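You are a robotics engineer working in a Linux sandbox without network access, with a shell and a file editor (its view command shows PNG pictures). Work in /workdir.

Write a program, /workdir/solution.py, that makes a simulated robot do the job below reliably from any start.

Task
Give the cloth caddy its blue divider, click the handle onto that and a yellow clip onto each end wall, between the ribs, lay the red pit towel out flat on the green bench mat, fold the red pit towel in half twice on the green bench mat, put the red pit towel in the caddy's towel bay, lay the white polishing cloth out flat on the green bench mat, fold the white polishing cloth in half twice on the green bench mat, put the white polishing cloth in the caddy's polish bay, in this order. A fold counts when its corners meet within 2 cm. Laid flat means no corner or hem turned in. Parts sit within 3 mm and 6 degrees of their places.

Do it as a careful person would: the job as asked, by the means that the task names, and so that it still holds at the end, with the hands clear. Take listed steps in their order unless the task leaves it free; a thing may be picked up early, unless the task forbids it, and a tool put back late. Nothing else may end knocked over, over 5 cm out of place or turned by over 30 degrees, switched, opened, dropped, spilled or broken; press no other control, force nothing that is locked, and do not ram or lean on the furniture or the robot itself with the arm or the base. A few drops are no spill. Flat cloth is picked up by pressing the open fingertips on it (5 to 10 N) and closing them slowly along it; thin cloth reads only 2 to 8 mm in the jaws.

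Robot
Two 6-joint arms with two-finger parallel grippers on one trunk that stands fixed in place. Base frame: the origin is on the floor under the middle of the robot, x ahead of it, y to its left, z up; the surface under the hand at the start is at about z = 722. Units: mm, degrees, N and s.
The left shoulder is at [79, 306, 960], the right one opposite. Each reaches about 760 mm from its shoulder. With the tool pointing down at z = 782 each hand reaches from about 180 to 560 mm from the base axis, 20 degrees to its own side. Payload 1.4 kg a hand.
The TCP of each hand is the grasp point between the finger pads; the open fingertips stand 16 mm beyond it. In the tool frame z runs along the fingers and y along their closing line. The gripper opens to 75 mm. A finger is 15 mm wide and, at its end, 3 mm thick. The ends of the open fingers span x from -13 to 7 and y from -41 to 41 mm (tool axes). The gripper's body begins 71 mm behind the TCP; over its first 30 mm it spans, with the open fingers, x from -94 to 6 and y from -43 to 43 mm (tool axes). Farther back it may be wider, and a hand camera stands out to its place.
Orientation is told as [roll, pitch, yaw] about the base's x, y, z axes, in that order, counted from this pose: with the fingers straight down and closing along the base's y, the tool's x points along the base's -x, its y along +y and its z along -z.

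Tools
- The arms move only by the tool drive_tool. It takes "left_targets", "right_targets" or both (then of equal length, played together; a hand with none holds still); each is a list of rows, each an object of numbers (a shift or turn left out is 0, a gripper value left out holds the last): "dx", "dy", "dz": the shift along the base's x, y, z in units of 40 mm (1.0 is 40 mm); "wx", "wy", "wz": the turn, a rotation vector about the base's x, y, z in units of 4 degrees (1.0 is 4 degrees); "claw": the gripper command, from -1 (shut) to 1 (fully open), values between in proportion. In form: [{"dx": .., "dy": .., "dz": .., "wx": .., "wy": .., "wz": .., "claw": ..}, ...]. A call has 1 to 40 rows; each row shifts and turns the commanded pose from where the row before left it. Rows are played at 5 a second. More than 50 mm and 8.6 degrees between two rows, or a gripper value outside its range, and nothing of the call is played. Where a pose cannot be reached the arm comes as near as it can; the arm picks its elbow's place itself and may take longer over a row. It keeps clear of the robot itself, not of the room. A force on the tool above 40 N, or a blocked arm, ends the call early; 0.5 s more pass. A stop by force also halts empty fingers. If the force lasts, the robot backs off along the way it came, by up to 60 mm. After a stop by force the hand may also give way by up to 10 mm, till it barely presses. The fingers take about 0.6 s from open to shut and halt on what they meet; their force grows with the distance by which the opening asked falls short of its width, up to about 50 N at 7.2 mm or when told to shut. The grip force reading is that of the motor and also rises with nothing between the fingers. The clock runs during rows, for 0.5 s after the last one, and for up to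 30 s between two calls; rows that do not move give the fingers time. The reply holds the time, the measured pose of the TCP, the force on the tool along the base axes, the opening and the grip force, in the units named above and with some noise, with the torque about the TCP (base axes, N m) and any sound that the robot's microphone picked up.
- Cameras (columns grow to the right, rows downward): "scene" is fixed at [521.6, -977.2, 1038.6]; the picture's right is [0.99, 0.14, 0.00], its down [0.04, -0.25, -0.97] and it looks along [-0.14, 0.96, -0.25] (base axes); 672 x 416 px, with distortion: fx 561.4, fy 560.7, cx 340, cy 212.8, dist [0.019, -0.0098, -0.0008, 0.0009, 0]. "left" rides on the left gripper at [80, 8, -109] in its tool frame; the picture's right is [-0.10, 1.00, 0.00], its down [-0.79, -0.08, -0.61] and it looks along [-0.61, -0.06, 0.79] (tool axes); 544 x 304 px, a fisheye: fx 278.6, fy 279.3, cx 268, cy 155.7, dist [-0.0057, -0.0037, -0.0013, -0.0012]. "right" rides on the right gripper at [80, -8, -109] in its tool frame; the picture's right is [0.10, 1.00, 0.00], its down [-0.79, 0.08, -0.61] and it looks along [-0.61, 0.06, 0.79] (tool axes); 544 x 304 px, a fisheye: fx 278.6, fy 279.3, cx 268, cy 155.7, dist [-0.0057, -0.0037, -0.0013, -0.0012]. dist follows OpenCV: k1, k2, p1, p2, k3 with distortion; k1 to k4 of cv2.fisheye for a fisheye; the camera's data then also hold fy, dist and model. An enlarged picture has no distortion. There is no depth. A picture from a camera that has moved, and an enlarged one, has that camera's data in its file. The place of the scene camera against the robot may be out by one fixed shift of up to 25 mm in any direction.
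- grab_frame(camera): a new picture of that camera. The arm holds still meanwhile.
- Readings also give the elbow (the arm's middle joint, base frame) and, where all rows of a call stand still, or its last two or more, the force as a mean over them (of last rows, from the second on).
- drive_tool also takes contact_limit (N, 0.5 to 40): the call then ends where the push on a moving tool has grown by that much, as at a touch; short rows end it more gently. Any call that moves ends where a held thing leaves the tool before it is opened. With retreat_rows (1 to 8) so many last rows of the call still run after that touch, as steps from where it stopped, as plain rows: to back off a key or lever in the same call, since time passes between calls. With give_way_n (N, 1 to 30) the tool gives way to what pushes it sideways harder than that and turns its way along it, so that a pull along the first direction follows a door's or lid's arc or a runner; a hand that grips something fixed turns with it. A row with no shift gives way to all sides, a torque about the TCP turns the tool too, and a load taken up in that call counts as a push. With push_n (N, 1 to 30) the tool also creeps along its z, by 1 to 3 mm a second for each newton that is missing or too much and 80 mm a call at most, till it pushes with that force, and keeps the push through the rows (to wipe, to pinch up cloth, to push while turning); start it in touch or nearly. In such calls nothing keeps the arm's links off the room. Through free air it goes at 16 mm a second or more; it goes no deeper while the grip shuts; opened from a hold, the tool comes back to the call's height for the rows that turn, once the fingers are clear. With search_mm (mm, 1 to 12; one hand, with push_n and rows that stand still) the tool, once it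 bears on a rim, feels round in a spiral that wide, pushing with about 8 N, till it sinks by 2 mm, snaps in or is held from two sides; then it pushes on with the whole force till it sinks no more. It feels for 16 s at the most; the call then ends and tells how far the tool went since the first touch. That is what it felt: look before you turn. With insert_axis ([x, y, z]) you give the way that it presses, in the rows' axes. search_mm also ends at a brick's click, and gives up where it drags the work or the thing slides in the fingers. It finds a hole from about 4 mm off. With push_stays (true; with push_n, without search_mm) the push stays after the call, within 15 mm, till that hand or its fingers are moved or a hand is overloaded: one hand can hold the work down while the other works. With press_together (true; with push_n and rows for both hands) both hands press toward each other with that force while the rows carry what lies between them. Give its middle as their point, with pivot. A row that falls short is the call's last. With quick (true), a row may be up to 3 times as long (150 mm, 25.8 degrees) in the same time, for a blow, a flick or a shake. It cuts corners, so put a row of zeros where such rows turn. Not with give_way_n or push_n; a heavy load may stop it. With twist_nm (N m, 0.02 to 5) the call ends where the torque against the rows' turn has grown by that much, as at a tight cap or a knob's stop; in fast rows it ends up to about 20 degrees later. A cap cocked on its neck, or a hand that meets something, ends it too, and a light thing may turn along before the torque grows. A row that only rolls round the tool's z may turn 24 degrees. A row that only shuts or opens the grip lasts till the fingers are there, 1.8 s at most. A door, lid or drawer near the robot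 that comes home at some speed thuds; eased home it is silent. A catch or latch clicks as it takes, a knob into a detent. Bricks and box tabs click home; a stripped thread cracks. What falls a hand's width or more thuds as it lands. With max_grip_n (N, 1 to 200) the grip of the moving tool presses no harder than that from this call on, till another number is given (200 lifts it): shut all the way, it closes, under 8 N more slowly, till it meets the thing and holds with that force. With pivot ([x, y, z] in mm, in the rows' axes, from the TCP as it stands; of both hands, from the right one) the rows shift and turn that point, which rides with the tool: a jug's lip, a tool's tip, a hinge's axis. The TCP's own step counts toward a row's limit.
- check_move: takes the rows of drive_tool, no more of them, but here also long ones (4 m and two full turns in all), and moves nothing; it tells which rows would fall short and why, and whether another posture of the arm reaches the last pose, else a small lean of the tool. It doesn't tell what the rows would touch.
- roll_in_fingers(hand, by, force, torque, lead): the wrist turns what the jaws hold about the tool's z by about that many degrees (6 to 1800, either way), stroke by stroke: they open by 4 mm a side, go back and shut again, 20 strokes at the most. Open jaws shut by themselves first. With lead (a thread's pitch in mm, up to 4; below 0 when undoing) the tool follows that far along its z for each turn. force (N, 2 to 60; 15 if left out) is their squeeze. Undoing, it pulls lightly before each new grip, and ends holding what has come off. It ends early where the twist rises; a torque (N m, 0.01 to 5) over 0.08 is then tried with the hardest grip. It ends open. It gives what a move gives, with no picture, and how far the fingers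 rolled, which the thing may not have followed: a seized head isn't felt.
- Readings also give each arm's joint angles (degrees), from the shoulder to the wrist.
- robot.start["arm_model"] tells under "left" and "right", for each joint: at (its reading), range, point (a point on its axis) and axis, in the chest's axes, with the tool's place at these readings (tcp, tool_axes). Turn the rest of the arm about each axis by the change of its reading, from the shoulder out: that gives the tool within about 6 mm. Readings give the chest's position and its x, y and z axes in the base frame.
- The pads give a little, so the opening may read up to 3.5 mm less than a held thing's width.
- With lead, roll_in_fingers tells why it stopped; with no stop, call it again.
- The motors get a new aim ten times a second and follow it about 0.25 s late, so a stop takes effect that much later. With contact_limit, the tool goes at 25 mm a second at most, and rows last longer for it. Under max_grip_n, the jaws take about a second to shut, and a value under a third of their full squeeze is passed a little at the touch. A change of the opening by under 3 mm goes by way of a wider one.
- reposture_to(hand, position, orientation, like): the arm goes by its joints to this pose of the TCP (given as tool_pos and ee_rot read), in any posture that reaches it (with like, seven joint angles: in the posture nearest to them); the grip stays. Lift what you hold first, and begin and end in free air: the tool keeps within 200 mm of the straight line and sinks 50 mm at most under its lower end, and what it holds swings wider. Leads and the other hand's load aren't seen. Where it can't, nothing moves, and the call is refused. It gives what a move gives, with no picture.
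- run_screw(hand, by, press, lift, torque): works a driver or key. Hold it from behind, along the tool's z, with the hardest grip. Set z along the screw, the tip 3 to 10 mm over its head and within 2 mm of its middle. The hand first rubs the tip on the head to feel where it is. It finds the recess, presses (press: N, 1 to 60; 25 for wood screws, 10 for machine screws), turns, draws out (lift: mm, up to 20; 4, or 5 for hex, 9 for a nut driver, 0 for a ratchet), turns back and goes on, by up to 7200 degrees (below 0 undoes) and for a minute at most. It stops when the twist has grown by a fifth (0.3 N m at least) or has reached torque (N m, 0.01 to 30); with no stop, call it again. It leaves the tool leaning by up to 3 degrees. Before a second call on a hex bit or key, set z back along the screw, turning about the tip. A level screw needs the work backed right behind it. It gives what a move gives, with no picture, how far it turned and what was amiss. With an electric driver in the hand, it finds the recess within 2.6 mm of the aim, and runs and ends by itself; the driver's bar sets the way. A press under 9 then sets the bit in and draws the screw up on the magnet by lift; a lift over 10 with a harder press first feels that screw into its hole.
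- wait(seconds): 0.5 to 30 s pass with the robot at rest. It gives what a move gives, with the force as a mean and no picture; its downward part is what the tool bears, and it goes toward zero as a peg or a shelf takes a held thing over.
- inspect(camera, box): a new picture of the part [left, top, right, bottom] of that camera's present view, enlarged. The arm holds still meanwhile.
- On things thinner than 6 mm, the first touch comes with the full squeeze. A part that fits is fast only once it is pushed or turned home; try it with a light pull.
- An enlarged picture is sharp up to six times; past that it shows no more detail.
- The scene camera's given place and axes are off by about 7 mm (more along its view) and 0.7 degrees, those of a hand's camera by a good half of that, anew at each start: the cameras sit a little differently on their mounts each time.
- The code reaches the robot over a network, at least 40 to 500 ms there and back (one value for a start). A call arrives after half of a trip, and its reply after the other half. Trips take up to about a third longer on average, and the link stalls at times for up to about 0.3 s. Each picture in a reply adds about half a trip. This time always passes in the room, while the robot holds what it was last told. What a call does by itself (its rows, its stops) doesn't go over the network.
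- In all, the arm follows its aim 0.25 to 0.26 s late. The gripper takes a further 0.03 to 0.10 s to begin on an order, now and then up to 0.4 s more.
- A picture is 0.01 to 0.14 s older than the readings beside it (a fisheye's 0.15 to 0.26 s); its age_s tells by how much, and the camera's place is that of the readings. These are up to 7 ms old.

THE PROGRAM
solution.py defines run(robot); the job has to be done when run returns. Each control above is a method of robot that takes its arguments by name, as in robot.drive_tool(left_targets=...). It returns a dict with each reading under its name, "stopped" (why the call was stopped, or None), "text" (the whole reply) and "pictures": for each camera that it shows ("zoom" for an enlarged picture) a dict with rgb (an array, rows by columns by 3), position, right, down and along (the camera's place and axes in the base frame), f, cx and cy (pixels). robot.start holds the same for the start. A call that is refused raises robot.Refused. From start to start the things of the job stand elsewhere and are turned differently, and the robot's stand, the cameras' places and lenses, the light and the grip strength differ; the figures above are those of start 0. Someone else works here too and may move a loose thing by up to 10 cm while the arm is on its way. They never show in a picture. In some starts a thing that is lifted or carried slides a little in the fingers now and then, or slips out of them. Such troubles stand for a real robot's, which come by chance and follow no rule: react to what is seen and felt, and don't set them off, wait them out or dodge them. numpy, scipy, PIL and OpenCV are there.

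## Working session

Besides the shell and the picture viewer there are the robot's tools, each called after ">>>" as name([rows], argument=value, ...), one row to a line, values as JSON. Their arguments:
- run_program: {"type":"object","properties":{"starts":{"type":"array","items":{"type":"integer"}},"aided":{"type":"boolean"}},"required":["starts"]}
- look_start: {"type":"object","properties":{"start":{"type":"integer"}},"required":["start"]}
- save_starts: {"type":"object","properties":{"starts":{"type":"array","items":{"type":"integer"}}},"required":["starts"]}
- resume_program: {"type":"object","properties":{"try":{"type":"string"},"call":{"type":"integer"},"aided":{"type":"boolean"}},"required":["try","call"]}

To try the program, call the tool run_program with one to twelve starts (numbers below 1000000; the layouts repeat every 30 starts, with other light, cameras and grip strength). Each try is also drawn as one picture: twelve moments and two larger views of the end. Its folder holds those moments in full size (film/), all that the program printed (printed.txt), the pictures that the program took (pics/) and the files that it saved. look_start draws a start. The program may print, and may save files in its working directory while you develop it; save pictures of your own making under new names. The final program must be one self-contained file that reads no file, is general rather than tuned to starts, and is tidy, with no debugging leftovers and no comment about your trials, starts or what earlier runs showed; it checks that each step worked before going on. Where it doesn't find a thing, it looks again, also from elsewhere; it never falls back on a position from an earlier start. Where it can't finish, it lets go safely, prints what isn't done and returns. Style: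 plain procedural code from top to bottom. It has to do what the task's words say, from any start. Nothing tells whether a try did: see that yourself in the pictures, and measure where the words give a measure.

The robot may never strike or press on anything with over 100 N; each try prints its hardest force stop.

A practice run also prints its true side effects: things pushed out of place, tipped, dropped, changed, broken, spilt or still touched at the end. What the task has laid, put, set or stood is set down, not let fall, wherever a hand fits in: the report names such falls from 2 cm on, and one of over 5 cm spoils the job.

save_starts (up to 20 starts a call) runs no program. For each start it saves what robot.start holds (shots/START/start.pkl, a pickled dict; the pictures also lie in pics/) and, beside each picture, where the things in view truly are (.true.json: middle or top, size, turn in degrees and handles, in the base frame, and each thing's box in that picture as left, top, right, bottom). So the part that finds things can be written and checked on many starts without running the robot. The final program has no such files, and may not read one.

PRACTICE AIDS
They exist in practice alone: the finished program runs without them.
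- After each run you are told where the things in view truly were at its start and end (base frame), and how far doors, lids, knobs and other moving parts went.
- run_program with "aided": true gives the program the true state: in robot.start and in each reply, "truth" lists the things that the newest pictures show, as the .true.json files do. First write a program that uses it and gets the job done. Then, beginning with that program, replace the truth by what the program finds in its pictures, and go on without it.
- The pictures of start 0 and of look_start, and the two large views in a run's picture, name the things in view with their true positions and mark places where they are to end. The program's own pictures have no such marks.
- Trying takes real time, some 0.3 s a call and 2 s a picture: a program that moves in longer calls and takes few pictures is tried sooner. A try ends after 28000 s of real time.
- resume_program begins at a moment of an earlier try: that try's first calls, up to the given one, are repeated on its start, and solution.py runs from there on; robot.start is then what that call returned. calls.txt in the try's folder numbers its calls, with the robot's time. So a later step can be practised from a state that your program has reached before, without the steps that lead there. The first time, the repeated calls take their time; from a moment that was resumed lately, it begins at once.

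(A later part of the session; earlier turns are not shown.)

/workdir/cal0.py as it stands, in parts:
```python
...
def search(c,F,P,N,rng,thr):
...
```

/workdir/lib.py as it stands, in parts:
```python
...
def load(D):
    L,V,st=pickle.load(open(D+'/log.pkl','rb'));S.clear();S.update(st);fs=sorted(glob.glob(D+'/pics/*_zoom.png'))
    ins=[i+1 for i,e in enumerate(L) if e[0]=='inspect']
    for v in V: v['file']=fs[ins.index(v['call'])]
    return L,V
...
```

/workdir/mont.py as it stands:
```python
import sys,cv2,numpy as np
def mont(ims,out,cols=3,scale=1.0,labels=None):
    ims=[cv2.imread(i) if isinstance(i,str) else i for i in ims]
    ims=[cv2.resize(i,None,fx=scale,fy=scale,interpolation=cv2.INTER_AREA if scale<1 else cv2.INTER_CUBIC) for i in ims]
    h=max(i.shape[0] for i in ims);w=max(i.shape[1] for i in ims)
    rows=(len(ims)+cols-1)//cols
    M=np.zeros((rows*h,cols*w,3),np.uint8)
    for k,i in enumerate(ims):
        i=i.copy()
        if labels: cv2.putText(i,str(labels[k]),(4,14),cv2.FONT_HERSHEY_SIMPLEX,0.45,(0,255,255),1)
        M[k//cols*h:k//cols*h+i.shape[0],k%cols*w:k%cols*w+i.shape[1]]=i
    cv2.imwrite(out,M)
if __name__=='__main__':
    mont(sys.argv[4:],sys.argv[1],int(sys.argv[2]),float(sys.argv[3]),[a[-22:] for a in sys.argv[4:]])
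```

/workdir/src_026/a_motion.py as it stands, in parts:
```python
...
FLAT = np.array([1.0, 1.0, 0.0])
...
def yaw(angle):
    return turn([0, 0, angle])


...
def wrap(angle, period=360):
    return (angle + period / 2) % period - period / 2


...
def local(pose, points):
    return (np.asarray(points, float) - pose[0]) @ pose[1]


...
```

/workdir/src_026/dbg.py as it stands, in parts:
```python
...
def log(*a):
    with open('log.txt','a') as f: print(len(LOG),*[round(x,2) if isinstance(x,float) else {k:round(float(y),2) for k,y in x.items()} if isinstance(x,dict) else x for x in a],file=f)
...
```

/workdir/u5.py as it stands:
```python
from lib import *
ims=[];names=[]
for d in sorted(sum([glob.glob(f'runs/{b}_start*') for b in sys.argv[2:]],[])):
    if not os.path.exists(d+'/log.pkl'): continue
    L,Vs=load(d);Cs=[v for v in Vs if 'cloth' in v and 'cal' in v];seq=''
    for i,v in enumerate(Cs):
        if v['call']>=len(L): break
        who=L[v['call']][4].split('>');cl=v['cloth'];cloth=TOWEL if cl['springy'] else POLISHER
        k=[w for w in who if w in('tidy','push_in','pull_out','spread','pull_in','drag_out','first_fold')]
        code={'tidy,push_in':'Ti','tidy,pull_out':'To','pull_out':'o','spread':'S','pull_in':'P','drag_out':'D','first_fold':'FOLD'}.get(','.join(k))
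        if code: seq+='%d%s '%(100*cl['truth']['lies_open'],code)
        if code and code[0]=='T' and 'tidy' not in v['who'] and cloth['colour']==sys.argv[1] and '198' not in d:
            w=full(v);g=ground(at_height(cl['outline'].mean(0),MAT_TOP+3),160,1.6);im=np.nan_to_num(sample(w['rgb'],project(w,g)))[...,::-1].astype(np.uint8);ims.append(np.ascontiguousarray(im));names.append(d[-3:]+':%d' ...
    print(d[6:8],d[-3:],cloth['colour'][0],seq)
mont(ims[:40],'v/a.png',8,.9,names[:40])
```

```bash
cd /workdir && for s in 151 153 157 162 165 169; do echo "=== $s"; grep -E "===== (stow)|STACK (before|stowed|fold|settled|bay)|Error" runs/027_start$s/log.txt | cut -c1-100 | head -30; done
```

```text
=== 151
92 STACK fold gap 15 (4,-7)(-6,2)(-7,3) z [ 1  6 20 22] 0.26
98 ===== stow 218.3 [60, 56, 10, 1.3, 4, 44] 0 0
98 STACK before gap 14 (4,-6)(-3,4)(-4,5) z [ 1  5 16 16] 0.26
105 STACK bay gap 9 (4,-6)(4,-5)(5,-7) z [ 3  6 19 20] 0.19
110 STACK stowed gap 30 (7,-4)(21,-22)(14,-15) z [ 1  5 18 10] 0.26
110 ===== stow 257.1 [60, 56, 4, 1.3, 7, 44] 1 0
110 STACK before gap 30 (7,-4)(21,-22)(14,-15) z [ 1  5 18 10] 0.26
114 STACK bay gap 19 (-3,1)(-3,-18)(-11,-11) z [ 3  8 23 13] 0.21
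119 STACK stowed gap 18 (-11,8)(-9,-9)(-18,-3) z [ 1  7 20 11] 0.27
119 ===== stow 291.9 [60, 56, 4, 1.3, 7, 44] 2 0
119 STACK before gap 18 (-11,8)(-9,-9)(-18,-3) z [ 1  7 20 11] 0.27
123 STACK bay gap 24 (-13,8)(-15,-6)(-24,2) z [ 3 10 22 13] 0.21
128 STACK stowed gap 27 (-17,12)(-19,-1)(-27,4) z [ 1  7 19 10] 0.25
128 ===== stow 326.2 [60, 56, 4, 1.3, 4, 16] 3 0
128 STACK before gap 27 (-17,12)(-19,-1)(-27,4) z [ 1  7 19 10] 0.25
132 STACK bay gap 26 (-13,9)(-17,-4)(-26,3) z [ 3  9 24 14] 0.21
137 STACK stowed gap 30 (-18,15)(-20,2)(-29,7) z [ 1  6 19  9] 0.25
137 ===== stow 355.6 [60, 56, 4, 1.3, 4, 16] 4 0
137 STACK before gap 30 (-18,15)(-20,2)(-29,7) z [ 1  6 19  9] 0.25
141 STACK bay gap 38 (-18,14)(-16,-1)(-36,13) z [-1  4 18 33] 0.16
146 STACK stowed gap 49 (-20,13)(-22,0)(-48,9) z [ 1  6 21  6] 0.25
=== 153
187 STACK fold gap 11 (5,2)(-6,5)(-5,5) z [ 3  5 11 19] 0.25
192 ===== stow 493.8 [60, 56, 10, 1.3, 7, 44] 0 0
192 STACK before gap 11 (5,3)(-4,6)(7,8) z [ 2  3  6 12] 0.25
196 STACK bay gap 13 (0,0)(-13,-2)(-1,-2) z [ 7 14 13 20] 0.2
201 STACK stowed gap 13 (5,-4)(-7,-9)(3,-5) z [ 5 10 10 15] 0.24
=== 157
177 STACK fold gap 29 (4,-4)(-16,7)(-24,3) z [ 1  9  1 22] 0.27
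191 ===== stow 496.5 [60, 56, 4, 1.3, 4, 44] 0 0
191 STACK before gap 25 (19,-16)(2,-1)(0,-9) z [ 1  8  3 17] 0.27
195 STACK bay gap 27 (16,-10)(-2,-12)(11,-25) z [10  7 26 29] 0.17
200 STACK stowed gap 25 (7,-6)(-17,1)(-13,-10) z [ 1  7  1 14] 0.25
200 ===== stow 532.0 [60, 56, 10, 1.3, 4, 16] 1 1
200 STACK before gap 25 (7,-6)(-17,1)(-13,-10) z [ 1  7  1 14] 0.25
205 STACK stowed gap 26 (4,-7)(-20,2)(-14,-21) z [-1  6 -1  7] 0.22
207 STACK settled gap 26 (4,-7)(-20,2)(-14,-21) z [-1  6 -1  7] 0.22
=== 162
114 STACK fold gap 47 (1,-5)(1,-7)(-46,-5) z [ 1  3 16 28] 0.26
119 ===== stow 297.8 [60, 56, 10, 1.3, 4, 44] 0 0
119 STACK before gap 10 (1,-5)(2,-6)(-6,0) z [ 1  4 11  4] 0.26
123 STACK bay gap 31 (-4,-4)(-4,-4)(-24,20) z [ 3  8 10  3] 0.22
128 STACK stowed gap 30 (-6,1)(-7,1)(-22,20) z [1 6 8 1] 0.24
128 ===== stow 327.5 [60, 56, 4, 1.3, 4, 44] 1 0
128 STACK before gap 30 (-6,1)(-7,1)(-22,20) z [1 6 8 1] 0.24
132 STACK bay gap 31 (-5,4)(-4,4)(-18,25) z [ 9  8 10  3] 0.19
137 STACK stowed gap 30 (-7,4)(-2,-3)(-22,19) z [1 5 8 1] 0.23
137 ===== stow 356.4 [60, 56, 10, 1.3, 7, 44] 2 0
137 STACK before gap 30 (-7,4)(-2,-3)(-22,19) z [1 5 8 1] 0.23
141 STACK bay gap 37 (-4,13)(-3,10)(-17,33) z [9 7 9 3] 0.18
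146 STACK stowed gap 41 (-12,20)(-7,12)(-25,33) z [1 3 6 1] 0.23
146 ===== stow 385.2 [60, 56, 4, 1.3, 7, 44] 3 0
146 STACK before gap 41 (-12,20)(-7,12)(-25,33) z [1 3 6 1] 0.23
150 STACK bay gap 49 (-6,24)(-5,19)(-23,43) z [3 5 7 3] 0.18
155 STACK stowed gap 47 (7,33)(10,26)(-10,46) z [1 3 6 1] 0.23
=== 165
125 STACK fold gap 20 (-3,2)(-11,-12)(-20,2) z [ 1  4  7 12] 0.27
130 ===== stow 357.6 [60, 56, 10, 1.3, 4, 44] 0 0
130 STACK before gap 18 (-3,2)(-13,-12)(-15,3) z [1 3 7 5] 0.26
134 STACK bay gap 22 (-2,1)(-18,-13)(-16,1) z [-1  3  4  6] 0.18
139 STACK stowed gap 22 (-2,3)(-14,-16)(-17,1) z [1 6 6 9] 0.27
139 ===== stow 390.8 [60, 56, 10, 1.3, 7, 44] 1 0
139 STACK before gap 22 (-2,3)(-14,-16)(-17,1) z [1 6 6 9] 0.27
143 STACK bay gap 25 (-2,0)(-15,-20)(-14,-4) z [-1  6  3  7] 0.18
148 STACK stowed gap 27 (-6,5)(-12,-21)(-19,-1) z [1 6 5 8] 0.26
148 ===== stow 423.0 [60, 56, 4, 1.3, 7, 44] 2 0
148 STACK before gap 27 (-6,5)(-12,-21)(-19,-1) z [1 6 5 8] 0.26
152 STACK bay gap 27 (-3,5)(-16,-19)(-17,1) z [-1  4  3  8] 0.16
157 STACK stowed gap 28 (-1,3)(-6,-25)(-20,-6) z [1 7 5 9] 0.25
157 ===== stow 454.8 [60, 56, 10, 1.3, 4, 16] 3 0
157 STACK before gap 28 (-1,3)(-6,-25)(-20,-6) z [1 7 5 9] 0.25
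161 STACK bay gap 30 (0,4)(-20,-18)(-13,-3) z [-1  6  3 10] 0.16
166 STACK stowed gap 33 (-3,4)(-8,-29)(-10,-14) z [1 6 5 9] 0.24
166 ===== stow 487.9 [60, 56, 4, 1.3, 4, 16] 4 0
166 STACK before gap 33 (-3,4)(-8,-29)(-10,-14) z [1 6 5 9] 0.24
170 STACK bay gap 38 (-3,4)(-19,-30)(-14,-18) z [-1  5  2 10] 0.18
175 STACK stowed gap 42 (-10,6)(-15,-36)(-14,-21) z [1 6 4 8] 0.25
175 ===== stow 519.7 [60, 56, 10, 1.3, 7, 44] 5 1
175 STACK before gap 42 (-10,6)(-15,-36)(-14,-21) z [1 6 4 8] 0.25
180 STACK stowed gap 44 (-17,10)(-29,-32)(-23,-19) z [-1  3  2  7] 0.24
182 STACK settled gap 44 (-17,10)(-29,-32)(-23,-19) z [-1  3  2  7] 0.24
=== 169
123 STACK fold gap 19 (3,-7)(3,-4)(-6,-18) z [ 1  2  4 23] 0.27
128 ===== stow 335.9 [60, 56, 10, 1.3, 4, 44] 0 0
128 STACK before gap 9 (4,-7)(3,-2)(-1,-9) z [ 1  2  4 19] 0.27
132 STACK bay gap 11 (-2,-6)(3,-2)(0,-11) z [ 3  5  9 24] 0.18
137 STACK stowed gap 18 (-3,-5)(3,-4)(2,-18) z [ 1  3  6 21] 0.25
137 ===== stow 366.9 [60, 56, 10, 1.3, 4, 16] 1 0
137 STACK before gap 18 (-3,-5)(3,-4)(2,-18) z [ 1  3  6 21] 0.25
141 STACK bay gap 24 (1,-13)(4,-16)(-7,-23) z [ 5  5 11 21] 0.18
146 STACK stowed gap 23 (4,-11)(7,-15)(0,-23) z [ 2  2  7 14] 0.24
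146 ===== stow 397.3 [60, 56, 4, 1.3, 7, 16] 2 0
146 STACK before gap 23 (4,-11)(7,-15)(0,-23) z [ 2  2  7 14] 0.24
150 STACK bay gap 29 (3,-11)(6,-16)(0,-29) z [3 4 7 9] 0.15
155 STACK stowed gap 26 (4,-9)(10,-16)(-2,-26) z [ 2  2  9 17] 0.24
155 ===== stow 428.4 [60, 56, 4, 1.3, 4, 16] 3 0
155 STACK before gap 26 (4,-9)(10,-16)(-2,-26) z [ 2  2  9 17] 0.24
159 STACK bay gap 48 (4,-11)(9,-21)(-4,-48) z [ 0  0  7 17] 0.16
164 STACK stowed gap 45 (2,-8)(10,-17)(1,-45) z [ 2  2  8 18] 0.24
```

```bash
cd /workdir && cat > u14.py <<'E'
import sys,glob,re,ast,numpy as np
col=sys.argv[1]
for b in sys.argv[2:]:
  for f in sorted(glob.glob(f'runs/{b}_start*/log.txt')):
    c=None;on=False
    for l in open(f):
        if '===== fold ' in l: c=l.split()[3]
        if c!=col: continue
        if '===== fold2' in l: par=''.join(l.split()[4:]);on=True;sh=[]
        if on and ' shut ' in l: sh.append(l.split('open')[1].split('Fz')[0].replace('tilt','t').replace('dir','d'))
        if on and ' placed ' in l: pl=l[l.rindex(']] ')+3:].strip();op=re.search(r'\], ([\d.]+)\)',l)[1]
        if on and 'STACK fold' in l:
            on=False
            if ',44,' not in par: print(f[5:8],f.split('start')[1][:3],par,len(sh),' '.join(sh[-1].split()),op,pl,l.split('gap')[1].split(' z')[0])
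E
python3 u14.py red 025 026 027; python3 u14.py white 026 027; grep -h "^[0-9]* stow " runs/027_start1{51,53,57,62,65,69}/log.txt | awk '{printf "%d ",$5}'; cat u7.py | head -20
```

```text
025 150 55[56,56,8.4,1.3,8] 1 10.0 t 8 d 87 off [14.5 -3.7 7.8] 7.2 [-1.4 -1.7 -3.4]  23 (4,-5)(-3,-4)(-19,-2)
025 150 55[56,56,8.4,1.3,8] 1 9.1 t 8 d 89 off [14.2 -2.4 7.1] 7.3 [-2.0 -5.2 -3.5]  16 (5,0)(8,-1)(-5,-10)
025 198 55[56,56,8.4,1.3,8] 1 10.2 t 8 d 96 off [11.7 -4.7 7.0] 6.8 [-0.5 -3.2 -2.7]  24 (-1,-3)(10,-7)(-12,3)
025 198 55[56,56,8.4,1.3,8] 1 10.0 t 8 d 89 off [13.6 -3.0 6.7] 6.2 [-1.4 -3.7 -3.3]  23 (6,-9)(2,-6)(-15,-18)
025 205 55[56,56,8.4,1.3,8] 1 10.1 t 8 d 89 off [12.3 -6.3 6.3] 7.2 [-9.2 -0.9 -2.0]  28 (0,-5)(1,12)(-21,14)
025 205 55[56,56,8.4,1.3,8] 1 11.0 t 8 d 95 off [14.4 -6.3 7.2] 7.0 [ 0.6 -3.7 -4.2]  24 (-5,2)(5,-2)(-19,0)
025 205 55[56,56,8.4,1.3,8] 1 10.2 t 8 d 91 off [10.3 -5.7 7.3] 6.9 [ 0.0 -3.7 -4.4]  11 (5,-6)(5,-3)(-6,-4)
025 269 55[56,56,8.4,1.3,8] 1 7.9 t 8 d 93 off [11.4 -5.5 7.4] 6.3 [ 0.6 -3.2 -3.1]  20 (5,1)(9,-1)(-10,-6)
025 269 55[56,56,8.4,1.3,8] 1 5.5 t 8 d 86 off [16.5 -5.9 7.2] 5.0 [-2.3 -0.9 -2.4]  19 (3,-8)(1,-8)(-16,-8)
026 156 55[56,56,8.4,1.3,8] 1 12.7 t 8 d 90 off [12.4 -5.0 6.8] 7.4 [-0.2 -4.1 -4.8]  14 (2,-7)(4,2)(-10,-1)
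026 164 55[56,56,8.4,1.3,8] 1 8.5 t 8 d 89 off [12.4 -6.1 7.8] 7.2 [-0.6 -1.8 -2.8]  18 (3,-8)(4,-10)(-12,-13)
026 175 55[56,56,8.4,1.3,8] 1 9.4 t 8 d 92 off [13.4 -4.8 7.3] 8.9 [ 2.3 -2.4 -3.4]  27 (-5,-6)(8,-8)(-17,2)
026 175 55[56,56,8.4,1.3,8] 1 9.9 t 8 d 86 off [12.1 -4.4 6.9] 7.4 [ 0.7 -2.0 -2.3]  26 (-3,-5)(2,-2)(-24,-2)
026 175 55[56,56,8.4,1.3,8] 1 7.0 t 8 d 90 off [11.6 -9.0 7.2] 7.0 [ 1.8 -2.9 -3.2]  26 (0,-3)(4,1)(-22,3)
026 175 55[56,56,8.4,1.3,8] 1 9.3 t 8 d 90 off [13.0 -2.9 7.6] 6.8 [ 2.0  0.1 -1.5]  17 (3,-3)(1,-8)(-13,-9)
026 179 55[56,56,8.4,1.3,8] 1 10.1 t 8 d 93 off [14.9 -3.1 6.8] 10.0 [ 1.2 -1.1 -1.4]  22 (-3,2)(5,-1)(-17,1)
026 179 55[56,56,8.4,1.3,8] 1 12.1 t 8 d 92 off [14.7 -3.2 7.8] 7.2 [-2.1 -0.6 -2.2]  23 (-5,0)(-1,-4)(-22,5)
026 179 55[56,56,8.4,1.3,8] 1 10.3 t 8 d 108 off [25.5 2.0 8.4] 5.1 [-0.3 -2.7 -3.9]  84 (17,-9)(-45,0)(-61,23)
026 183 55[56,56,8.4,1.3,8] 1 9.3 t 8 d 89 off [11.9 -6.4 8.0] 6.9 [ 0.9 -5.8 -0.9]  22 (1,-9)(11,-6)(-11,-3)
026 183 55[56,56,8.4,1.3,8] 1 8.7 t 8 d 109 off [25.8 3.8 7.6] 4.6 [-0.2 -0.9 -4.7]  173 (19,-10)(-52,-12)(-139,60)
026 183 55[56,56,8.4,1.3,8] 1 11.3 t 8 d 90 off [13.7 -5.5 7.3] 7.0 [-0.1 -2.9 -6.3]  25 (-5,-4)(-6,-2)(-25,4)
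026 183 55[56,56,8.4,1.3,8] 1 7.2 t 8 d 91 off [ 12.7 -11.8 7.2] 7.0 [-0.4 -2.3 -3.4]  25 (-3,-1)(3,0)(-22,3)
027 164 55[56,56,18,1.3,8] 1 11.0 t 16 d 90 off [26.3 -4.6 8.3] 5.9 [-0.9 -1.5 -2.7]  24 (6,-6)(-9,-3)(-18,-9)
027 164 55[56,56,18,1.8,8] 1 9.8 t 16 d 92 off [19.3 -8.3 8.9] 7.1 [-1.1 -2.5 -3.8]  32 (0,-3)(-17,6)(-30,9)
027 175 55[56,56,18,1.8,8] 1 8.2 t 16 d 93 off [ 0.9 -11.3 8.2] 5.9 [-0.6 -5.2 -3.1]  20 (8,-13)(5,0)(-6,1)
027 179 55[56,56,18,1.8,8] 1 6.9 t 16 d 83 off [13.5 -9.5 8.5] 6.4 [-0.0 -2.4 -2.7]  19 (13,-11)(6,-3)(-6,-7)
027 183 55[56,56,18,1.8,8] 1 10.7 t 16 d 88 off [16.4 -8.0 8.0] 7.1 [ 0.7 -1.1 -1.9]  32 (2,-6)(-13,-3)(-29,1)
027 205 55[56,56,18,1.3,8] 1 7.2 t 16 d 93 off [18.6 -7.2 7.1] 6.4 [ 0.0 -4.9 -2.3]  19 (5,-9)(7,-4)(-12,-1)
026 153 43[56,56,7,1,8] 1 3.1 t 6 d 89 off [22.3 -8.8 5.6] 3.3 [-1.3 -2.4 -3.2]  20 (-2,-1)(-2,5)(-19,6)
026 153 43[56,56,4,1,8] 1 4.9 t 4 d 87 off [18.8 -6.1 5.4] 3.4 [-0.5 -3.5 -3.6]  20 (-5,-3)(-1,1)(-19,5)
026 156 43[56,56,4.5,1,8] 1 11.6 t 4 d 90 off [10.7 -4.5 4.2] 4.3 [-1.8 -0.6 -3.3]  23 (4,-1)(7,4)(-10,-12)
026 157 43[56,56,7,1,8] 1 7.4 t 6 d 89 off [23.9 -5.7 5.7] 4.2 [-1.6 -3.2 -3.1]  19 (2,-1)(-12,9)(-15,8)
026 161 43[56,56,7,1,8] 1 3.7 t 14 d 83 off [18.6 -8.6 6.5] 3.1 [-1.1  1.2 -3.4]  25 (11,-6)(-14,-3)(-14,-9)
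026 164 43[56,56,4.5,1,8] 1 3.5 t 4 d 91 off [21.6 -2.8 5.3] 3.2 [-1.5 -1.6 -4.1]  15 (-4,2)(3,-1)(-12,1)
026 170 43[56,56,7,1,8] 1 14.0 t 6 d 88 off [17.0 -9.6 5.0] 4.3 [-1.0 -2.6 -3.4]  31 (2,-3)(-15,5)(-26,10)
027 151 43[56,56,4.5,1,8] 1 14.3 t 4 d 86 off [18.9 -4.1 6.2] 4.7 [-0.3 -3.0 -4.0]  15 (4,-7)(-6,2)(-7,3)
027 153 43[56,56,4.5,1,8] 1 10.4 t 4 d 87 off [18.2 -7.1 5.6] 4.0 [ 0.8 -2.2 -2.3]  11 (5,2)(-6,5)(-5,5)
027 157 43[56,56,4.5,1,8] 1 9.1 t 4 d 88 off [19.4 -6.0 5.6] 4.7 [-1.2 -1.7 -4.6]  29 (4,-4)(-16,7)(-24,3)
027 162 43[56,56,4.5,1,8] 1 7.5 t 4 d 91 off [13.1 -4.4 4.9] 4.3 [ 0.4 -2.3 -2.0]  47 (1,-5)(1,-7)(-46,-5)
027 165 43[56,56,4.5,1,8] 1 12.2 t 4 d 86 off [19.8 -4.4 6.3] 3.5 [-0.4 -1.1 -2.5]  20 (-3,2)(-11,-12)(-20,2)
027 169 43[56,56,4.5,1,8] 1 3.8 t 4 d 88 off [12.9 -5.4 5.5] 3.5 [-0.2 -2.8 -2.9]  19 (3,-7)(3,-4)(-6,-18)
85 95 89 86 85 87 104 85 85 85 85 85 85 85 85 85 85 85 85 85 85 85 from lib import *
for d in sorted(glob.glob(f'runs/{sys.argv[1]}_start*')):
    L,Vs=load(d);name=sys.argv[2]
    for i,e in enumerate(L):
        if 'stow' in e[4].split('>') and 'truth' in e[2]:
            t=[t for t in e[2]['truth'] if t['name'].startswith(name) and 'own_corners' in t]
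            cl=[v['cloth'] for v in Vs if v['call']<=i and 'order' in v.get('cloth',{})]
            if not t or not cl or not cl[-1]['name'].startswith(name): continue
            if 'stow' not in L[i-1][4]: print(d[-3:],i)
            m=[t for t in e[2]['truth'] if t['name']=='green bench mat']
            S['reply']=e[2];S['command']=e[3];S['calibration']=e[7];off=frame('mat')[0]-np.array(m[0]['top'])*FLAT
            o=np.array(t[0]['own_corners'])[cl[-1]['order']]+off;p=tips('right');B=np.array([[0,-1,0],[-1,0,0],[0,0,1]])
            print('  ',e[4].split('>')[-2][:8].ljust(8),'z%3d'%(p[2]-724),'o%2d'%opening('right'),' '.join('%d,%d,%d'%tuple(x) for x in ((o-p)@B.T).round()))
```

```bash
cd /workdir && cat > u15.py <<'E'
import sys,glob,re,ast,numpy as np
for s in (151,153,157,162,165,169):
    on=False
    for l in open(f'runs/027_start{s}/log.txt'):
        if '===== stow' in l: on=True;p=l[l.index('['):].strip()
        if on and ' shut ' in l: sh=' '.join(l.split('off')[1].split('Fz')[0].split())
        if on and ' placed ' in l:
            on=False;t=np.array(ast.literal_eval(l[l.index('[('):l.index(' own')])[0][0]);o=np.array(ast.literal_eval(l.split('own ')[1]))
            print(s,p,sh,t[2],(t-o)[:,1],(t-o)[:,0])
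E
python3 u15.py; cat u1.py; grep -n "STACK stowed\|STACK before" runs/027_start169/log.txt | head -4
```

```text
151 [60, 56, 10, 1.3, 4, 44] 0 0 [ 2.0 -0.1 6.3] 13 [87 93 80 73] [57 51 69 73]
151 [60, 56, 4, 1.3, 7, 44] 1 0 [11.3 -1.2 7.1] 13 [76 84 83 94] [65 60 76 69]
151 [60, 56, 4, 1.3, 7, 44] 2 0 [10.3 1.6 7.0] 11 [64 72 74 92] [60 54 68 57]
151 [60, 56, 4, 1.3, 4, 16] 3 0 [ 7.3 -1.9 7.3] 11 [64 73 75 94] [56 50 64 49]
151 [60, 56, 4, 1.3, 4, 16] 4 0 [ 9.4 -0.1 7.3] 12 [24 62 65 85] [63 58 72 60]
153 [60, 56, 10, 1.3, 7, 44] 0 0 [10.0 -1.6 6.3] 12 [94 90 90 82] [61 65 59 56]
157 [60, 56, 4, 1.3, 4, 44] 0 0 [12.1 1.9 6.0] 24 [57 64 36 45] [84 78 84 71]
157 [60, 56, 10, 1.3, 4, 16] 1 1 [ 9.3 -6.9 7.3] 21 [61 65 36 50] [82 75 84 55]
162 [60, 56, 10, 1.3, 4, 44] 0 0 [ 4.0 -2.9 6.1] 12 [61 83 85 91] [75 55 55 55]
162 [60, 56, 4, 1.3, 4, 44] 1 0 [ 4.6 -2.0 6.7] 15 [55 74 70 77] [74 51 58 55]
162 [60, 56, 10, 1.3, 7, 44] 2 0 [ 7.4 -2.1 5.5] 14 [58 75 71 82] [67 46 55 35]
162 [60, 56, 4, 1.3, 7, 44] 3 0 [ 6.7 -0.1 6.6] 14 [55 74 71 64] [60 39 46 14]
165 [60, 56, 10, 1.3, 4, 44] 0 0 [ 9.7 -2.6 6.6] 12 [102 104  86  90] [61 58 60 43]
165 [60, 56, 10, 1.3, 7, 44] 1 0 [13.4 -2.1 6.6] 14 [84 90 71 77] [67 62 61 41]
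165 [60, 56, 4, 1.3, 7, 44] 2 0 [ 7.1 -0.0 7.4] 16 [70 72 51 66] [78 75 68 50]
165 [60, 56, 10, 1.3, 4, 16] 3 0 [ 6.2 -4.0 7.0] 14 [74 78 66 69] [69 66 51 36]
165 [60, 56, 4, 1.3, 4, 16] 4 0 [ 5.5 -0.7 7.4] 12 [76 85 70 70] [72 66 45 31]
165 [60, 56, 10, 1.3, 7, 44] 5 1 [13.1 -4.0 6.2] 21 [80 98 74 69] [59 50 32 18]
169 [60, 56, 10, 1.3, 4, 44] 0 0 [ 4.3 -1.1 6.4] 16 [87 81 85 87] [58 58 62 41]
169 [60, 56, 10, 1.3, 4, 16] 1 0 [ 2.2 -1.5 6.5] 15 [81 78 75 72] [61 65 75 52]
169 [60, 56, 4, 1.3, 7, 16] 2 0 [8.9 0.6 6.7] 13 [77 71 67 65] [64 71 81 52]
169 [60, 56, 4, 1.3, 4, 16] 3 0 [3.1 1.0 7.1] 13 [80 73 70 72] [59 69 77 28]
from lib import *
# crops of close_up zooms with true corners
b=sys.argv[1];ims=[];names=[]
for a in sys.argv[2:]:
    s,c=a.split(':');L,Vs=load(f'runs/{b}_start{s}')
    i=[k for k,v in enumerate(Vs) if v['call']<=int(c)][-1];v=Vs[i];cl=[u for u in Vs[:i+1] if 'cloth' in u][-1]['cloth']
    im=cv2.imread(v['file']);o=cl['own'][cl.get('order',[0,1,2,3])]
    for p,col in zip(o,[(255,0,0),(0,255,0),(0,255,255),(255,0,255)]): dots(im,v,p,col,2)
    ims.append(im);names.append(a);print(a,v['camera'][0]-o.mean(0))
mont(ims,'v/a.png',3,.8,names)
129:128 STACK before gap 9 (4,-7)(3,-2)(-1,-9) z [ 1  2  4 19] 0.27
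138:137 STACK stowed gap 18 (-3,-5)(3,-4)(2,-18) z [ 1  3  6 21] 0.25
140:137 STACK before gap 18 (-3,-5)(3,-4)(2,-18) z [ 1  3  6 21] 0.25
149:146 STACK stowed gap 23 (4,-11)(7,-15)(0,-23) z [ 2  2  7 14] 0.24
```

```bash
cd /workdir && python3 u5.py white 027 026 | cut -c1-330; python3 u5.py red 027 026 | cut -c1-330; grep -h "force\b.*above\|stopped\|blocked" runs/027_start1{79,64,65}/log.txt runs/026_start15{1,3}/log.txt | grep -v "left the tool" | cut -c1-170 | head
```

```text
26 151 w 26P 36S 83Ti 71To 99FOLD 26D 31S 41S 43S 62S 87Ti 62To 84Ti 64To 95To 96To 97FOLD 24D 36S 39S 56S 68S 79Ti 62To 87Ti 60To 91Ti 68To 94S 82Ti 68To 99FOLD 
26 153 w 27P 54S 46S 46D 31S 53S 84Ti 67To 100FOLD 23D 28S 44S 69S 66S 67S 85Ti 69To 100FOLD 24D 32S 56S 57S 51D 36S 46S 67S 77Ti 64To 88Ti 74To 92Ti 73To 98FOLD 
26 156 w 38P 91S 100To 100o 100FOLD 24P 52S 65S 88Ti 75To 100FOLD 
26 157 w 27P 49S 48S 77Ti 67To 90Ti 67To 96To 98To 97FOLD 44S 85Ti 69To 99To 100To 100FOLD 28D 38S 44S 68S 89Ti 68To 98To 100To 100FOLD 33D 48S 68S 27S 39S 80Ti 69To 93Ti 78To 94Ti 79To 95To 96To 100FOLD 
26 161 w 25P 46S 55S 86Ti 69To 100FOLD 28D 31S 75S 88Ti 69To 100FOLD 26D 38S 32S 52S 65S 81Ti 60To 85Ti 63To 86Ti 62To 98FOLD 26D 28S 31S 
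26 164 w 52P 53S 43S 65S 99To 99To 100FOLD 24P 51S 66S 89Ti 78To 100FOLD 
26 167 w 26P 47S 50S 55D 35S 45S 52S 52D 39S 35S 39D 35S 47S 54S 82Ti 69To 83To 85To 94Ti 75To 95To 96To 94S 91Ti 69To 95To 93To 99Ti 81To 95FOLD 21D 16P 20S 
26 170 w 27P 49S 59S 57S 54D 41S 57S 90Ti 74To 100FOLD 24D 23D 44S 47S 46D 40S 45S 41D 30S 42S 39S 38D 43S 88To 89To 97Ti 83To 100FOLD 
26 175 w 47P 63D 50S 73S 80To 86To 100FOLD 36S 46S 47S 54D 49S 52S 84S 95Ti 82To 99FOLD 34S 100o 100o 99o 98To 97To 100FOLD 46S 45S 83Ti 70To 77To 89To 96Ti 81To 95S 100FOLD 25P 
26 179 r 46P 69S 99FOLD 43S 47S 63S 94Ti 85To 98FOLD 30S 38S 28S 41S 41S 57S 89Ti 68To 91Ti 73To 90To 90To 97FOLD 32S 35S 43S 
26 183 r 52P 69S 100o 100FOLD 49S 87S 98Ti 91To 100FOLD 36D 51S 72S 95Ti 79To 100FOLD 30S 94Ti 68To 85Ti 67To 99FOLD 28S 27S 27D 
26 230 w 27P 56S 71S 88Ti 70To 99FOLD 25D 21D 39S 56S 44S 44D 44S 44S 44D 44S 44S 44D 44S 44S 44D 44S 44S 44S 44D 44S 44S 44D 44S 44S 44D 44S 44S 
27 151 w 26P 36S 84Ti 67To 100FOLD 
27 153 w 27P 56S 47S 44D 42S 47S 22D 35S 53S 82S 80Ti 75To 95Ti 76To 98FOLD 
27 157 w 27P 49S 50S 45D 35S 52S 48S 76S 68S 86Ti 70To 96Ti 70To 96FOLD 
27 162 w 26P 52S 62S 87Ti 68To 100To 94To 99FOLD 
27 164 r 52P 59S 100FOLD 30D 43S 75S 99FOLD 
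27 165 w 26P 55S 61S 87To 93To 93Ti 75To 98FOLD 
27 169 w 24P 48S 68S 61S 76Ti 70To 95To 100o 100FOLD 
27 175 r 47P 67S 100FOLD 28D 35S 40S 69S 100FOLD 
27 179 r 46P 60S 97FOLD 25D 33S 32S 56S 76S 
27 183 r 52P 73S 57S 59D 38S 49S 65S 99Ti 89To 100Ti 82To 100FOLD 
27 198 r 48P 69S 99Ti 91To 100FOLD 
27 205 r 47P 76D 40S 83S 98Ti 90To 93Ti 69To 90To 96To 99FOLD 
26 151 w 26P 36S 83Ti 71To 99FOLD 26D 31S 41S 43S 62S 87Ti 62To 84Ti 64To 95To 96To 97FOLD 24D 36S 39S 56S 68S 79Ti 62To 87Ti 60To 91Ti 68To 94S 82Ti 68To 99FOLD 
26 153 w 27P 54S 46S 46D 31S 53S 84Ti 67To 100FOLD 23D 28S 44S 69S 66S 67S 85Ti 69To 100FOLD 24D 32S 56S 57S 51D 36S 46S 67S 77Ti 64To 88Ti 74To 92Ti 73To 98FOLD 
26 156 w 38P 91S 100To 100o 100FOLD 24P 52S 65S 88Ti 75To 100FOLD 
26 157 w 27P 49S 48S 77Ti 67To 90Ti 67To 96To 98To 97FOLD 44S 85Ti 69To 99To 100To 100FOLD 28D 38S 44S 68S 89Ti 68To 98To 100To 100FOLD 33D 48S 68S 27S 39S 80Ti 69To 93Ti 78To 94Ti 79To 95To 96To 100FOLD 
26 161 w 25P 46S 55S 86Ti 69To 100FOLD 28D 31S 75S 88Ti 69To 100FOLD 26D 38S 32S 52S 65S 81Ti 60To 85Ti 63To 86Ti 62To 98FOLD 26D 28S 31S 
26 164 w 52P 53S 43S 65S 99To 99To 100FOLD 24P 51S 66S 89Ti 78To 100FOLD 
26 167 w 26P 47S 50S 55D 35S 45S 52S 52D 39S 35S 39D 35S 47S 54S 82Ti 69To 83To 85To 94Ti 75To 95To 96To 94S 91Ti 69To 95To 93To 99Ti 81To 95FOLD 21D 16P 20S 
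26 170 w 27P 49S 59S 57S 54D 41S 57S 90Ti 74To 100FOLD 24D 23D 44S 47S 46D 40S 45S 41D 30S 42S 39S 38D 43S 88To 89To 97Ti 83To 100FOLD 
26 175 w 47P 63D 50S 73S 80To 86To 100FOLD 36S 46S 47S 54D 49S 52S 84S 95Ti 82To 99FOLD 34S 100o 100o 99o 98To 97To 100FOLD 46S 45S 83Ti 70To 77To 89To 96Ti 81To 95S 100FOLD 25P 
26 179 r 46P 69S 99FOLD 43S 47S 63S 94Ti 85To 98FOLD 30S 38S 28S 41S 41S 57S 89Ti 68To 91Ti 73To 90To 90To 97FOLD 32S 35S 43S 
26 183 r 52P 69S 100o 100FOLD 49S 87S 98Ti 91To 100FOLD 36D 51S 72S 95Ti 79To 100FOLD 30S 94Ti 68To 85Ti 67To 99FOLD 28S 27S 27D 
26 230 w 27P 56S 71S 88Ti 70To 99FOLD 25D 21D 39S 56S 44S 44D 44S 44S 44D 44S 44S 44D 44S 44S 44D 44S 44S 44S 44D 44S 44S 44D 44S 44S 44D 44S 44S 
27 151 w 26P 36S 84Ti 67To 100FOLD 
27 153 w 27P 56S 47S 44D 42S 47S 22D 35S 53S 82S 80Ti 75To 95Ti 76To 98FOLD 
27 157 w 27P 49S 50S 45D 35S 52S 48S 76S 68S 86Ti 70To 96Ti 70To 96FOLD 
27 162 w 26P 52S 62S 87Ti 68To 100To 94To 99FOLD 
27 164 r 52P 59S 100FOLD 30D 43S 75S 99FOLD 
27 165 w 26P 55S 61S 87To 93To 93Ti 75To 98FOLD 
27 169 w 24P 48S 68S 61S 76Ti 70To 95To 100o 100FOLD 
27 175 r 47P 67S 100FOLD 28D 35S 40S 69S 100FOLD 
27 179 r 46P 60S 97FOLD 25D 33S 32S 56S 76S 
27 183 r 52P 73S 57S 59D 38S 49S 65S 99Ti 89To 100Ti 82To 100FOLD 
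27 198 r 48P 69S 99Ti 91To 100FOLD 
27 205 r 47P 76D 40S 83S 98Ti 90To 93Ti 69To 90To 96To 99FOLD 
118 TEXT trial>lift_in>pinch_up>pinch_up>send ['stopped in row 9 (right hand): the force on the tool passed its limit at 40 N (the readings are from after the stop); the 
148 TEXT trial>lay_flat>spread>pinch_up>pinch_up>send ['stopped in row 5 (right hand): the force on the tool passed its limit at 40 N (the readings are from after the sto
108 TEXT trial>lift_in>pinch_up>pinch_up>send ['stopped in row 12 (right hand): the force on the tool passed its limit at 40 N (the readings are from after the stop); the
65 TEXT trial>lay_flat>tidy>pull_out>draw_along>send ['stopped in row 4 (right hand): the force on the tool passed its limit at 40 N (the readings are from after the stop
348 TEXT trial>lay_flat>tidy>pull_out>draw_along>send ['stopped in row 5 (right hand): the force on the tool passed its limit at 40 N (the readings are from after the sto
189 TEXT trial>lay_flat>spread>pinch_up>send ['stopped in row 4 (right hand): the force on the tool passed its limit at 47 N (the readings are from after the stop); the c
192 TEXT trial>lay_flat>spread>pinch_up>send ['stopped in row 6 (right hand): the force on the tool passed its limit at 41 N (the readings are from after the stop); the c
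```

```bash
cd /workdir && awk '/===== clip -1/,/===== clip 1/' runs/026_start164/log.txt | grep -v "locate\|fingertips\| line " | cut -c1-150 | tail -32; python3 - <<'E'
from lib import *
for s in (164,175,156,179,183):
    L,Vs=load(f'runs/026_start{s}');T={};seen=None
    for i,e in enumerate(L):
        for n in {t['name'] for t in e[2].get('truth',[])}: T[n]=[t for t in e[2]['truth'] if t['name']==n]
        if ('see_cloth' in e[4] and not seen) or i==len(L)-1:
            seen=1;c=T['cloth caddy'][0];C=(np.array(c['centre'])*FLAT,yaw(c['yaw']+90))
            print(s,i,[(n[:2],local(C,t['centre']).round().astype(int).tolist(),round(wrap(t['yaw']-c['yaw'],180))) for n in('blue divider','carrying handle','yellow label clip') for t in T[n]])
E
```

```text
132 fit clip 0.87 err [-0.5 -0.2  0.4] 0.37 tilt 0 0.01
134 fit clip 0.91 err [-0.5 -0.1  0.4] 0.12 tilt 0 0.01
134 before grip clip felt [ 5.0 -4.6 25.4] true [ 0.5  0.1 -0.4] 0.0 0
135 at grip [-1.7 -0.6  1.2] [0.2, 0.8, 1.2]
136 closed 10.1
137 seat [-177.2    1.0  761.0]
139 fit clip 0.79 err [-1.5  0.2 -0.6] 0.35 tilt 1 0.66
145 above clip felt [ 6.5 -6.1 25.9] true [ 7.2 -4.0 26.0] 0.0 3
146 dipped clip felt [ 1.4  0.3 14.1] true [ 2.2  2.0 14.0] 0.0 3
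147 peck clip felt [-2.8  2.0 10.5 -1.6 -0.3] true [-1.8  4.0 11.0] 1.0 3
148 peck clip felt [-2.2  2.1  9.7  0.9 -2.5] true [-1.8  4.0 11.0] 1.0 3
149 lower 8 [-2.1  0.4  7.6] [-0.3, -3.0, 17.9]
149 pushed clip felt [-3.1  1.9  7.6] true [-1.8  4.0  9.0] 1.0 2
150 peck clip felt [-2.8  1.8  6.8  0.0 -2.1] true [-1.8  4.0  8.0] 1.0 3
151 peck clip felt [-3.6 -1.4  6.2 -0.3 -4.1] true [-0.8  3.0  7.0] 1.0 2
152 peck clip felt [-3.7 -1.1  5.1  0.2 -2.5] true [-0.8  3.0  6.0] 1.0 2
153 peck clip felt [-3.8 -0.7  3.8  0.9 -1.4] true [-0.8  3.0  5.0] 1.0 2
154 tug [-3.8 -0.7  3.8] [-4.1 -0.3  4.6]
155 released clip felt 0 true [-0.8  3.0  5.0] 1.0 2
160 press [ 2.9 -6.1  2.5] [-1.1, 1.0, 19.3]
161 pressed clip felt 0 true [-0.5  4.0  2.0] 1.0 7
166 fit clip 0.9 err [-0.8  0.8  0.6] -0.93 tilt 7 1.83
169 press [-0.9 -0.8  0.7] [0.5, 0.6, 14.1]
170 pressed clip felt 0 true [-0.5  4.0  1.0] 1.0 5
175 fit clip 0.93 err [-0.6  0.9  0.6] -0.69 tilt 5 0.94
181 press [ 0.4 -1.5  0.3] [-0.2, 0.8, 19.2]
182 pressed clip felt 0 true [-0.5  4.0  0.0] 1.0 2
187 fit clip 0.95 err [-0.7  0.9  1.0] -0.51 tilt 2 1.53
190 press [ 0.4 -0.6 -0.3] [-0.8, 0.9, 25.5]
191 pressed clip felt 0 true [-0.5  4.0  0.0] 1.0 0
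196 fit clip 0.66 err [-0.4 -2.2  0.2] 0.05 tilt 0 1.9
196 ===== clip 1 273.4
164 229 [('bl', [0, 0, 757], 1), ('ca', [0, 0, 788], 1), ('ye', [-178, 4, 761], 1), ('ye', [178, 2, 761], 0)]
164 434 [('bl', [0, -1, 757], 0), ('ca', [0, -1, 788], 0), ('ye', [-179, 5, 761], 1), ('ye', [177, 0, 761], 0)]
175 180 [('bl', [0, 0, 757], 0), ('ca', [0, 0, 788], 0), ('ye', [-178, -2, 761], 0), ('ye', [177, 1, 761], 0)]
175 609 [('bl', [0, 1, 757], 0), ('ca', [0, 1, 788], 0), ('ye', [-177, 0, 761], 0), ('ye', [177, 1, 761], -1)]
156 165 [('bl', [0, 0, 757], 0), ('ca', [0, 0, 788], 0), ('ye', [-178, 0, 761], 0), ('ye', [177, 0, 761], 0)]
156 352 [('bl', [0, 0, 757], 0), ('ca', [0, 0, 788], 0), ('ye', [-178, 1, 761], 0), ('ye', [177, 0, 761], 0)]
179 238 [('bl', [0, 0, 757], 0), ('ca', [0, 0, 788], 0), ('ye', [-177, -1, 761], 0), ('ye', [178, 1, 761], 0)]
179 583 [('bl', [0, 0, 757], 0), ('ca', [0, 0, 788], 0), ('ye', [-178, -1, 761], 0), ('ye', [177, 2, 761], 0)]
183 212 [('bl', [0, -1, 757], 0), ('ca', [0, -1, 788], 0), ('ye', [-177, 0, 761], 0), ('ye', [178, 0, 761], -1)]
183 580 [('bl', [0, -1, 757], 0), ('ca', [0, -1, 788], 0), ('ye', [-177, 0, 761], 0), ('ye', [178, 0, 761], -1)]
```

```bash
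cd /workdir && python3 - <<'E'
import re
s=open('src/c_parts.py').read()
for n in ('insert','mount','seated','check_seat','in_place','press_home'):
    m=re.search(r'^def %s\(.*?(?=^def |\Z)'%n,s,re.S|re.M)
    if m: print(m[0].rstrip())
print(re.findall(r'^def (\w+)',s,re.M))
E
```

```text
def insert(carry):
    """Puts the held part into its seat and lets go of it. Tells whether it got that far."""
    hand, name, entry = carry['hand'], carry['name'], ENTRY[carry['name']]
    seat, snaps = compose(invert(frame('caddy')), carry['target']), S['snaps']
    note('seat', carry.setdefault('seat', seat)[0])
    for attempt in range(7):
        if name == 'handle' and attempt % 2 == 0:  # it is too glossy to be measured against the caddy
            travel(hand, sight_pose(hand, place(frame('mat'), [-50, 60, MAT_TOP]), 200, slant=0.5))
            measure_hold(carry, look(hand, FINGERS))
        travel(hand, raised(compose(compose(frame('caddy'), seat), carry['grip']), entry + 22), height=CLEAR + 25 * (name == 'divider'))
        if name != 'handle':
            measure_hold(carry, look(hand, AHEAD if name == 'divider' else FINGERS))
        pose = line_up_over(carry, seat)
        if not still_holds(carry):
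            return False
        if not pose:
            continue
        note_truth('above', name, seat, astray(carry, pose))
        touch_down(carry, pose)
        note_truth('dipped', name, seat, astray(carry, pose))
        feel_in(carry, pose, SEARCH, 3.5 if name == 'divider' else 5, entry - 4)
        for force in FORCES[name]:
            if engaged(carry, pose, 2.5) and S['snaps'] == snaps and (name != 'divider' or astray(carry, pose)[2] > 3):
                lower(hand, shifted(pose, frame('caddy')[1] @ astray(carry, pose) * FLAT / 2), force)
                note_truth('pushed', name, seat, astray(carry, pose))
        if name == 'handle' and S['snaps'] == snaps and engaged(carry, pose, 2.5):
            feel_in(carry, pose, [(astray(carry, pose)[0], y) for y in (-3, 3, -5, 5, 0)], 10, -6)
        if name == 'clip' and S['snaps'] == snaps and engaged(carry, pose, 2.5) and astray(carry, pose)[2] > 5:  # an end rests on a rib
            feel_in(carry, pose, [(astray(carry, pose)[0], y) for y in (0, 2.5, -2.5)], 8, astray(carry, pose)[2] - 3.5)
        if S['snaps'] > snaps or caught(carry, pose):
            let_go(hand, carry['gap'])
            note_truth('released', name, seat, 0)
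            return True
        relax(hand)
        plan(hand, raised(tool(hand), entry + 20 - astray(carry, pose)[2]), step=8)
        play()
        loosen('caddy', 2)
    if name == 'divider':
        raise RuntimeError('the divider does not go into its place')
    set_down(dict(carry, target=carry['source']))
    return False
def mount(hand, name, end=0):
    """Finds a loose part and fits it to the caddy."""
    for _ in range(5):
        change_to(hand)
        sources, loose = find_parts(hand, name)
        if name == 'divider':
            S.setdefault('holder', ((at_height(sources[0][0], TABLE + HOLDER[2] / 2), sources[0][1]), HOLDER))
        carries = choose_carries(hand, name, sources, seat_of(name, end), loose)
        if len(carries) == 2:
            if not pick(carries[0]):
                continue
            set_down(carries[0])
        snaps = S['snaps']
        if pick(carries[-1]) and insert(carries[-1]) and made_fast(carries[-1], end, snaps):
            seat = compose(invert(frame('caddy')), seat_of(name, end))
            S['fitted'] += [(raised(seat, -11), PLATE), (raised(seat, 20), TAB)] if name == 'divider' else [(seat, SIZE[name])]
            return
    raise RuntimeError(f'the {name} could not be picked up and fitted')
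def press_home(hand, name, part, force):
    """Presses on a part's top with the shut fingers."""
    top = part[0] + SIZE[name][2] / 2 * UP
    poses = [aim(top, heading, tilt) for tilt in range(0, 58, 3) for heading in outward(hand, top) + np.array([0, -15, 15, 30])]
    shape = hand_points(hand, 0)
    pose = min(poses, key=lambda pose: awkwardness(hand, pose, shape, fitted_parts() if name == 'clip' else []) + 10 * pose[1][2, 2])
    touch = np.array([np.interp(-pose[1][2, 0], [0, 0.2], [1, 6]), 0, TIP[2]])
    pose = top - pose[1] @ touch, pose[1]
    travel(hand, raised(pose, 24), 0)
    hover(hand, pose, 13)
    line_up(hand, pose, touch, 1.2)
    for _ in range(2):
        if play() and tool(hand)[0][2] - pose[0][2] > 4.5:
            dip(hand, tool(hand)[0][2] - pose[0][2], 3)
    if name == 'handle' and abs(part[1][2, 0]) > 0.09:  # its high end rests on the divider's tab, and is drawn off that
        plan(hand, rows=2, push=-4 * UP)
        plan(hand, shifted(goal(hand), 12 * np.sign(part[1][2, 0]) * part[1][:, 0]), rows=4)
    plan(hand, rows=4, push=-force * UP)
    play()
    note('press', tool(hand)[0] - pose[0], S['reply'][hand + '_wrist_force'])
    plan(hand, rows=2, push=np.zeros(3))
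    plan(hand, raised(pose, 40), step=15)
    play()
    loosen('caddy', 2)
['part_edges', 'fit_outline', 'fit_part', 'lengthwise', 'part_evidence', 'spot_part', 'look_for_parts', 'find_parts', 'grips', 'hand_points', 'caddy_walls', 'in_caddy', 'clearance', 'awkwardness', 'either_way', 'choose_carry', 'choose_carries', 'seat_of', 'as_felt', 'holds', 'let_go', 'sight_source', 'pick', 'still_holds', 'lower', 'measure_hold', 'set_down', 'astray', 'engaged', 'caught', 'touch_down', 'feel_in', 'line_up_over', 'insert', 'press_home', 'inspect_seat', 'made_fast', 'clear_way', 'mount']
```

```bash
cd /workdir && python3 - <<'E'
import re
s=open('src/c_parts.py').read()
for n in ('inspect_seat','made_fast','seat_of'):
    m=re.search(r'^def %s\(.*?(?=^def |\Z)'%n,s,re.S|re.M)
    if m: print(m[0].rstrip())
print(s[:s.index('def ')])
E
grep -n "snap\|click" runs/026_start164/log.txt | cut -c1-200; cat > u16.py <<'E'
import glob,re
for f in sorted(glob.glob('runs/0[12]*_start*/log.txt')):
    if int(f[5:8])<15: continue
    for blk in re.split(r'===== ',open(f).read()):
        if blk.startswith('clip'):
            t=re.findall(r'(?:released|pressed) clip felt 0 true \[(.*?)\]',blk)
            if t: print(f[6:8]+':'+t[-1].split()[1]+('c' if 'click' in blk or 'snap' in blk else '!')+str(len(t)-1),end=' ')
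E
python3 u16.py
```

```text
def inspect_seat(name, end):
    """Looks at a part's seat from two sides. Gives the part's pose there, or None if it doesn't show."""
    views = []
    change_to('left')
    for spin, tilt in ((-60, 6), (20, 10 if end < 0 else 36)):
        travel('left', sight_pose('left', seat_of(name, end)[0], 200, spin, tilt), 75)
        views.append(look('left'))
        caddy_in_place(views[-1])
    seat = seat_of(name, end)
    pose, share = fit_part(views, name, [raised(seat, lift) for lift in (0, 4, 8, 12)], [1.5, 0.6, 3, 2, 2, 1], 7, seat[1])
    return pose if share > 0.35 else None
def made_fast(carry, end, snaps):
    """Makes sure that an inserted part is home: by its snap, or else by sight and by pressing on it."""
    name = carry['name']
    if name != 'divider' and S['snaps'] == snaps:
        press_home('left', name, seat_of(name, end), 10)
        note_truth('pressed', name, compose(invert(frame('caddy')), seat_of(name, end)), 0)
    for force in (10, 16, 22, 0):
        if S['snaps'] > snaps:
            return True
        pose = inspect_seat(name, end)
        if not pose:
            return False
        home = length(pose[0] - seat_of(name, end)[0]) < 2.5 and pose[1][2, 2] > np.cos(np.radians(3 if name == 'divider' else 5))
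        if home and (name == 'divider' or not force):
            return True
        if force:
            press_home('left', name, pose, force)
            note_truth('pressed', name, compose(invert(frame('caddy')), seat_of(name, end)), 0)
    return length(pose[0] - seat_of(name, end)[0]) < 5 and pose[1][2, 2] > np.cos(np.radians(8))
def seat_of(name, end=0):
    height = {'divider': FLOOR + 31, 'handle': FLOOR + 62, 'clip': RIM - 5}[name]
    return compose(frame('caddy'), (np.array([177.5 * end, 0, height]), yaw(90)))
# ---------------------------------------------------------------- finding the parts

SIZE = {'divider': np.array([171.0, 4.0, 62.0]), 'handle': np.array([82.0, 20.0, 20.0]), 'clip': np.array([36.0, 11.0, 18.0])}
COLOUR = {'divider': 'blue', 'handle': 'black', 'clip': 'yellow'}
PLATE, TAB = np.array([171.0, 4.0, 40.0]), np.array([70.0, 4.0, 22.0])
HOLDER = np.array([134.0, 44.0, 16.0])  # the block that the loose divider stands in
BAY = {'polish': -89.0, 'towel': 89.0}



117:118 TEXT mount>insert>lower>send ['heard: snap']
233:228 TEXT mount>made_fast>press_home>send ['heard: snap']
22:-0.4c0 22:0.0c1 22:-1.0c1 22:1.0c1 22:-0.8c0 22:0.0c1 22:0.0c1 22:-0.8c0 22:0.0c1 22:-1.1c0 23:0.0c1 23:3.3!0 23:0.0c1 23:0.0c1 23:-0.5c0 23:-4.2!0 23:0.0c1 23:-0.6c0 23:-0.8!0 23:-0.8c0 23:0.0c1 23:0.0c1 23:0.0c1 23:-0.2c0 23:0.0c2 23:1.0c1 23:-1.0c1 23:-0.7c0 23:0.1c0 23:-0.3c0 23:0.0c1 23:-0.3c0 23:0.0c1 24:0.0c1 24:1.0c2 24:-0.0c1 24:0.2c0 24:0.0c1 24:-0.0c1 24:0.0c1 24:0.0c1 24:0.0c1 24:-0.0c1 24:-0.5c0 24:1.0c1 24:-0.7c0 24:0.0c1 24:-0.3c0 24:0.0c1 24:-0.6c0 24:0.0c1 24:1.0c1 24:0.0c1 25:-0.8c0 25:1.0c1 25:0.0c1 25:0.0c1 25:-0.4c0 25:1.0c1 25:0.0c1 25:-3.0!4 26:-0.6c0 26:0.0c1 26:4.0!4 26:2.0c1 26:0.0c1 26:1.0c1 26:-0.9c0 26:1.1c2 26:-0.0c3 26:0.0c1 
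```

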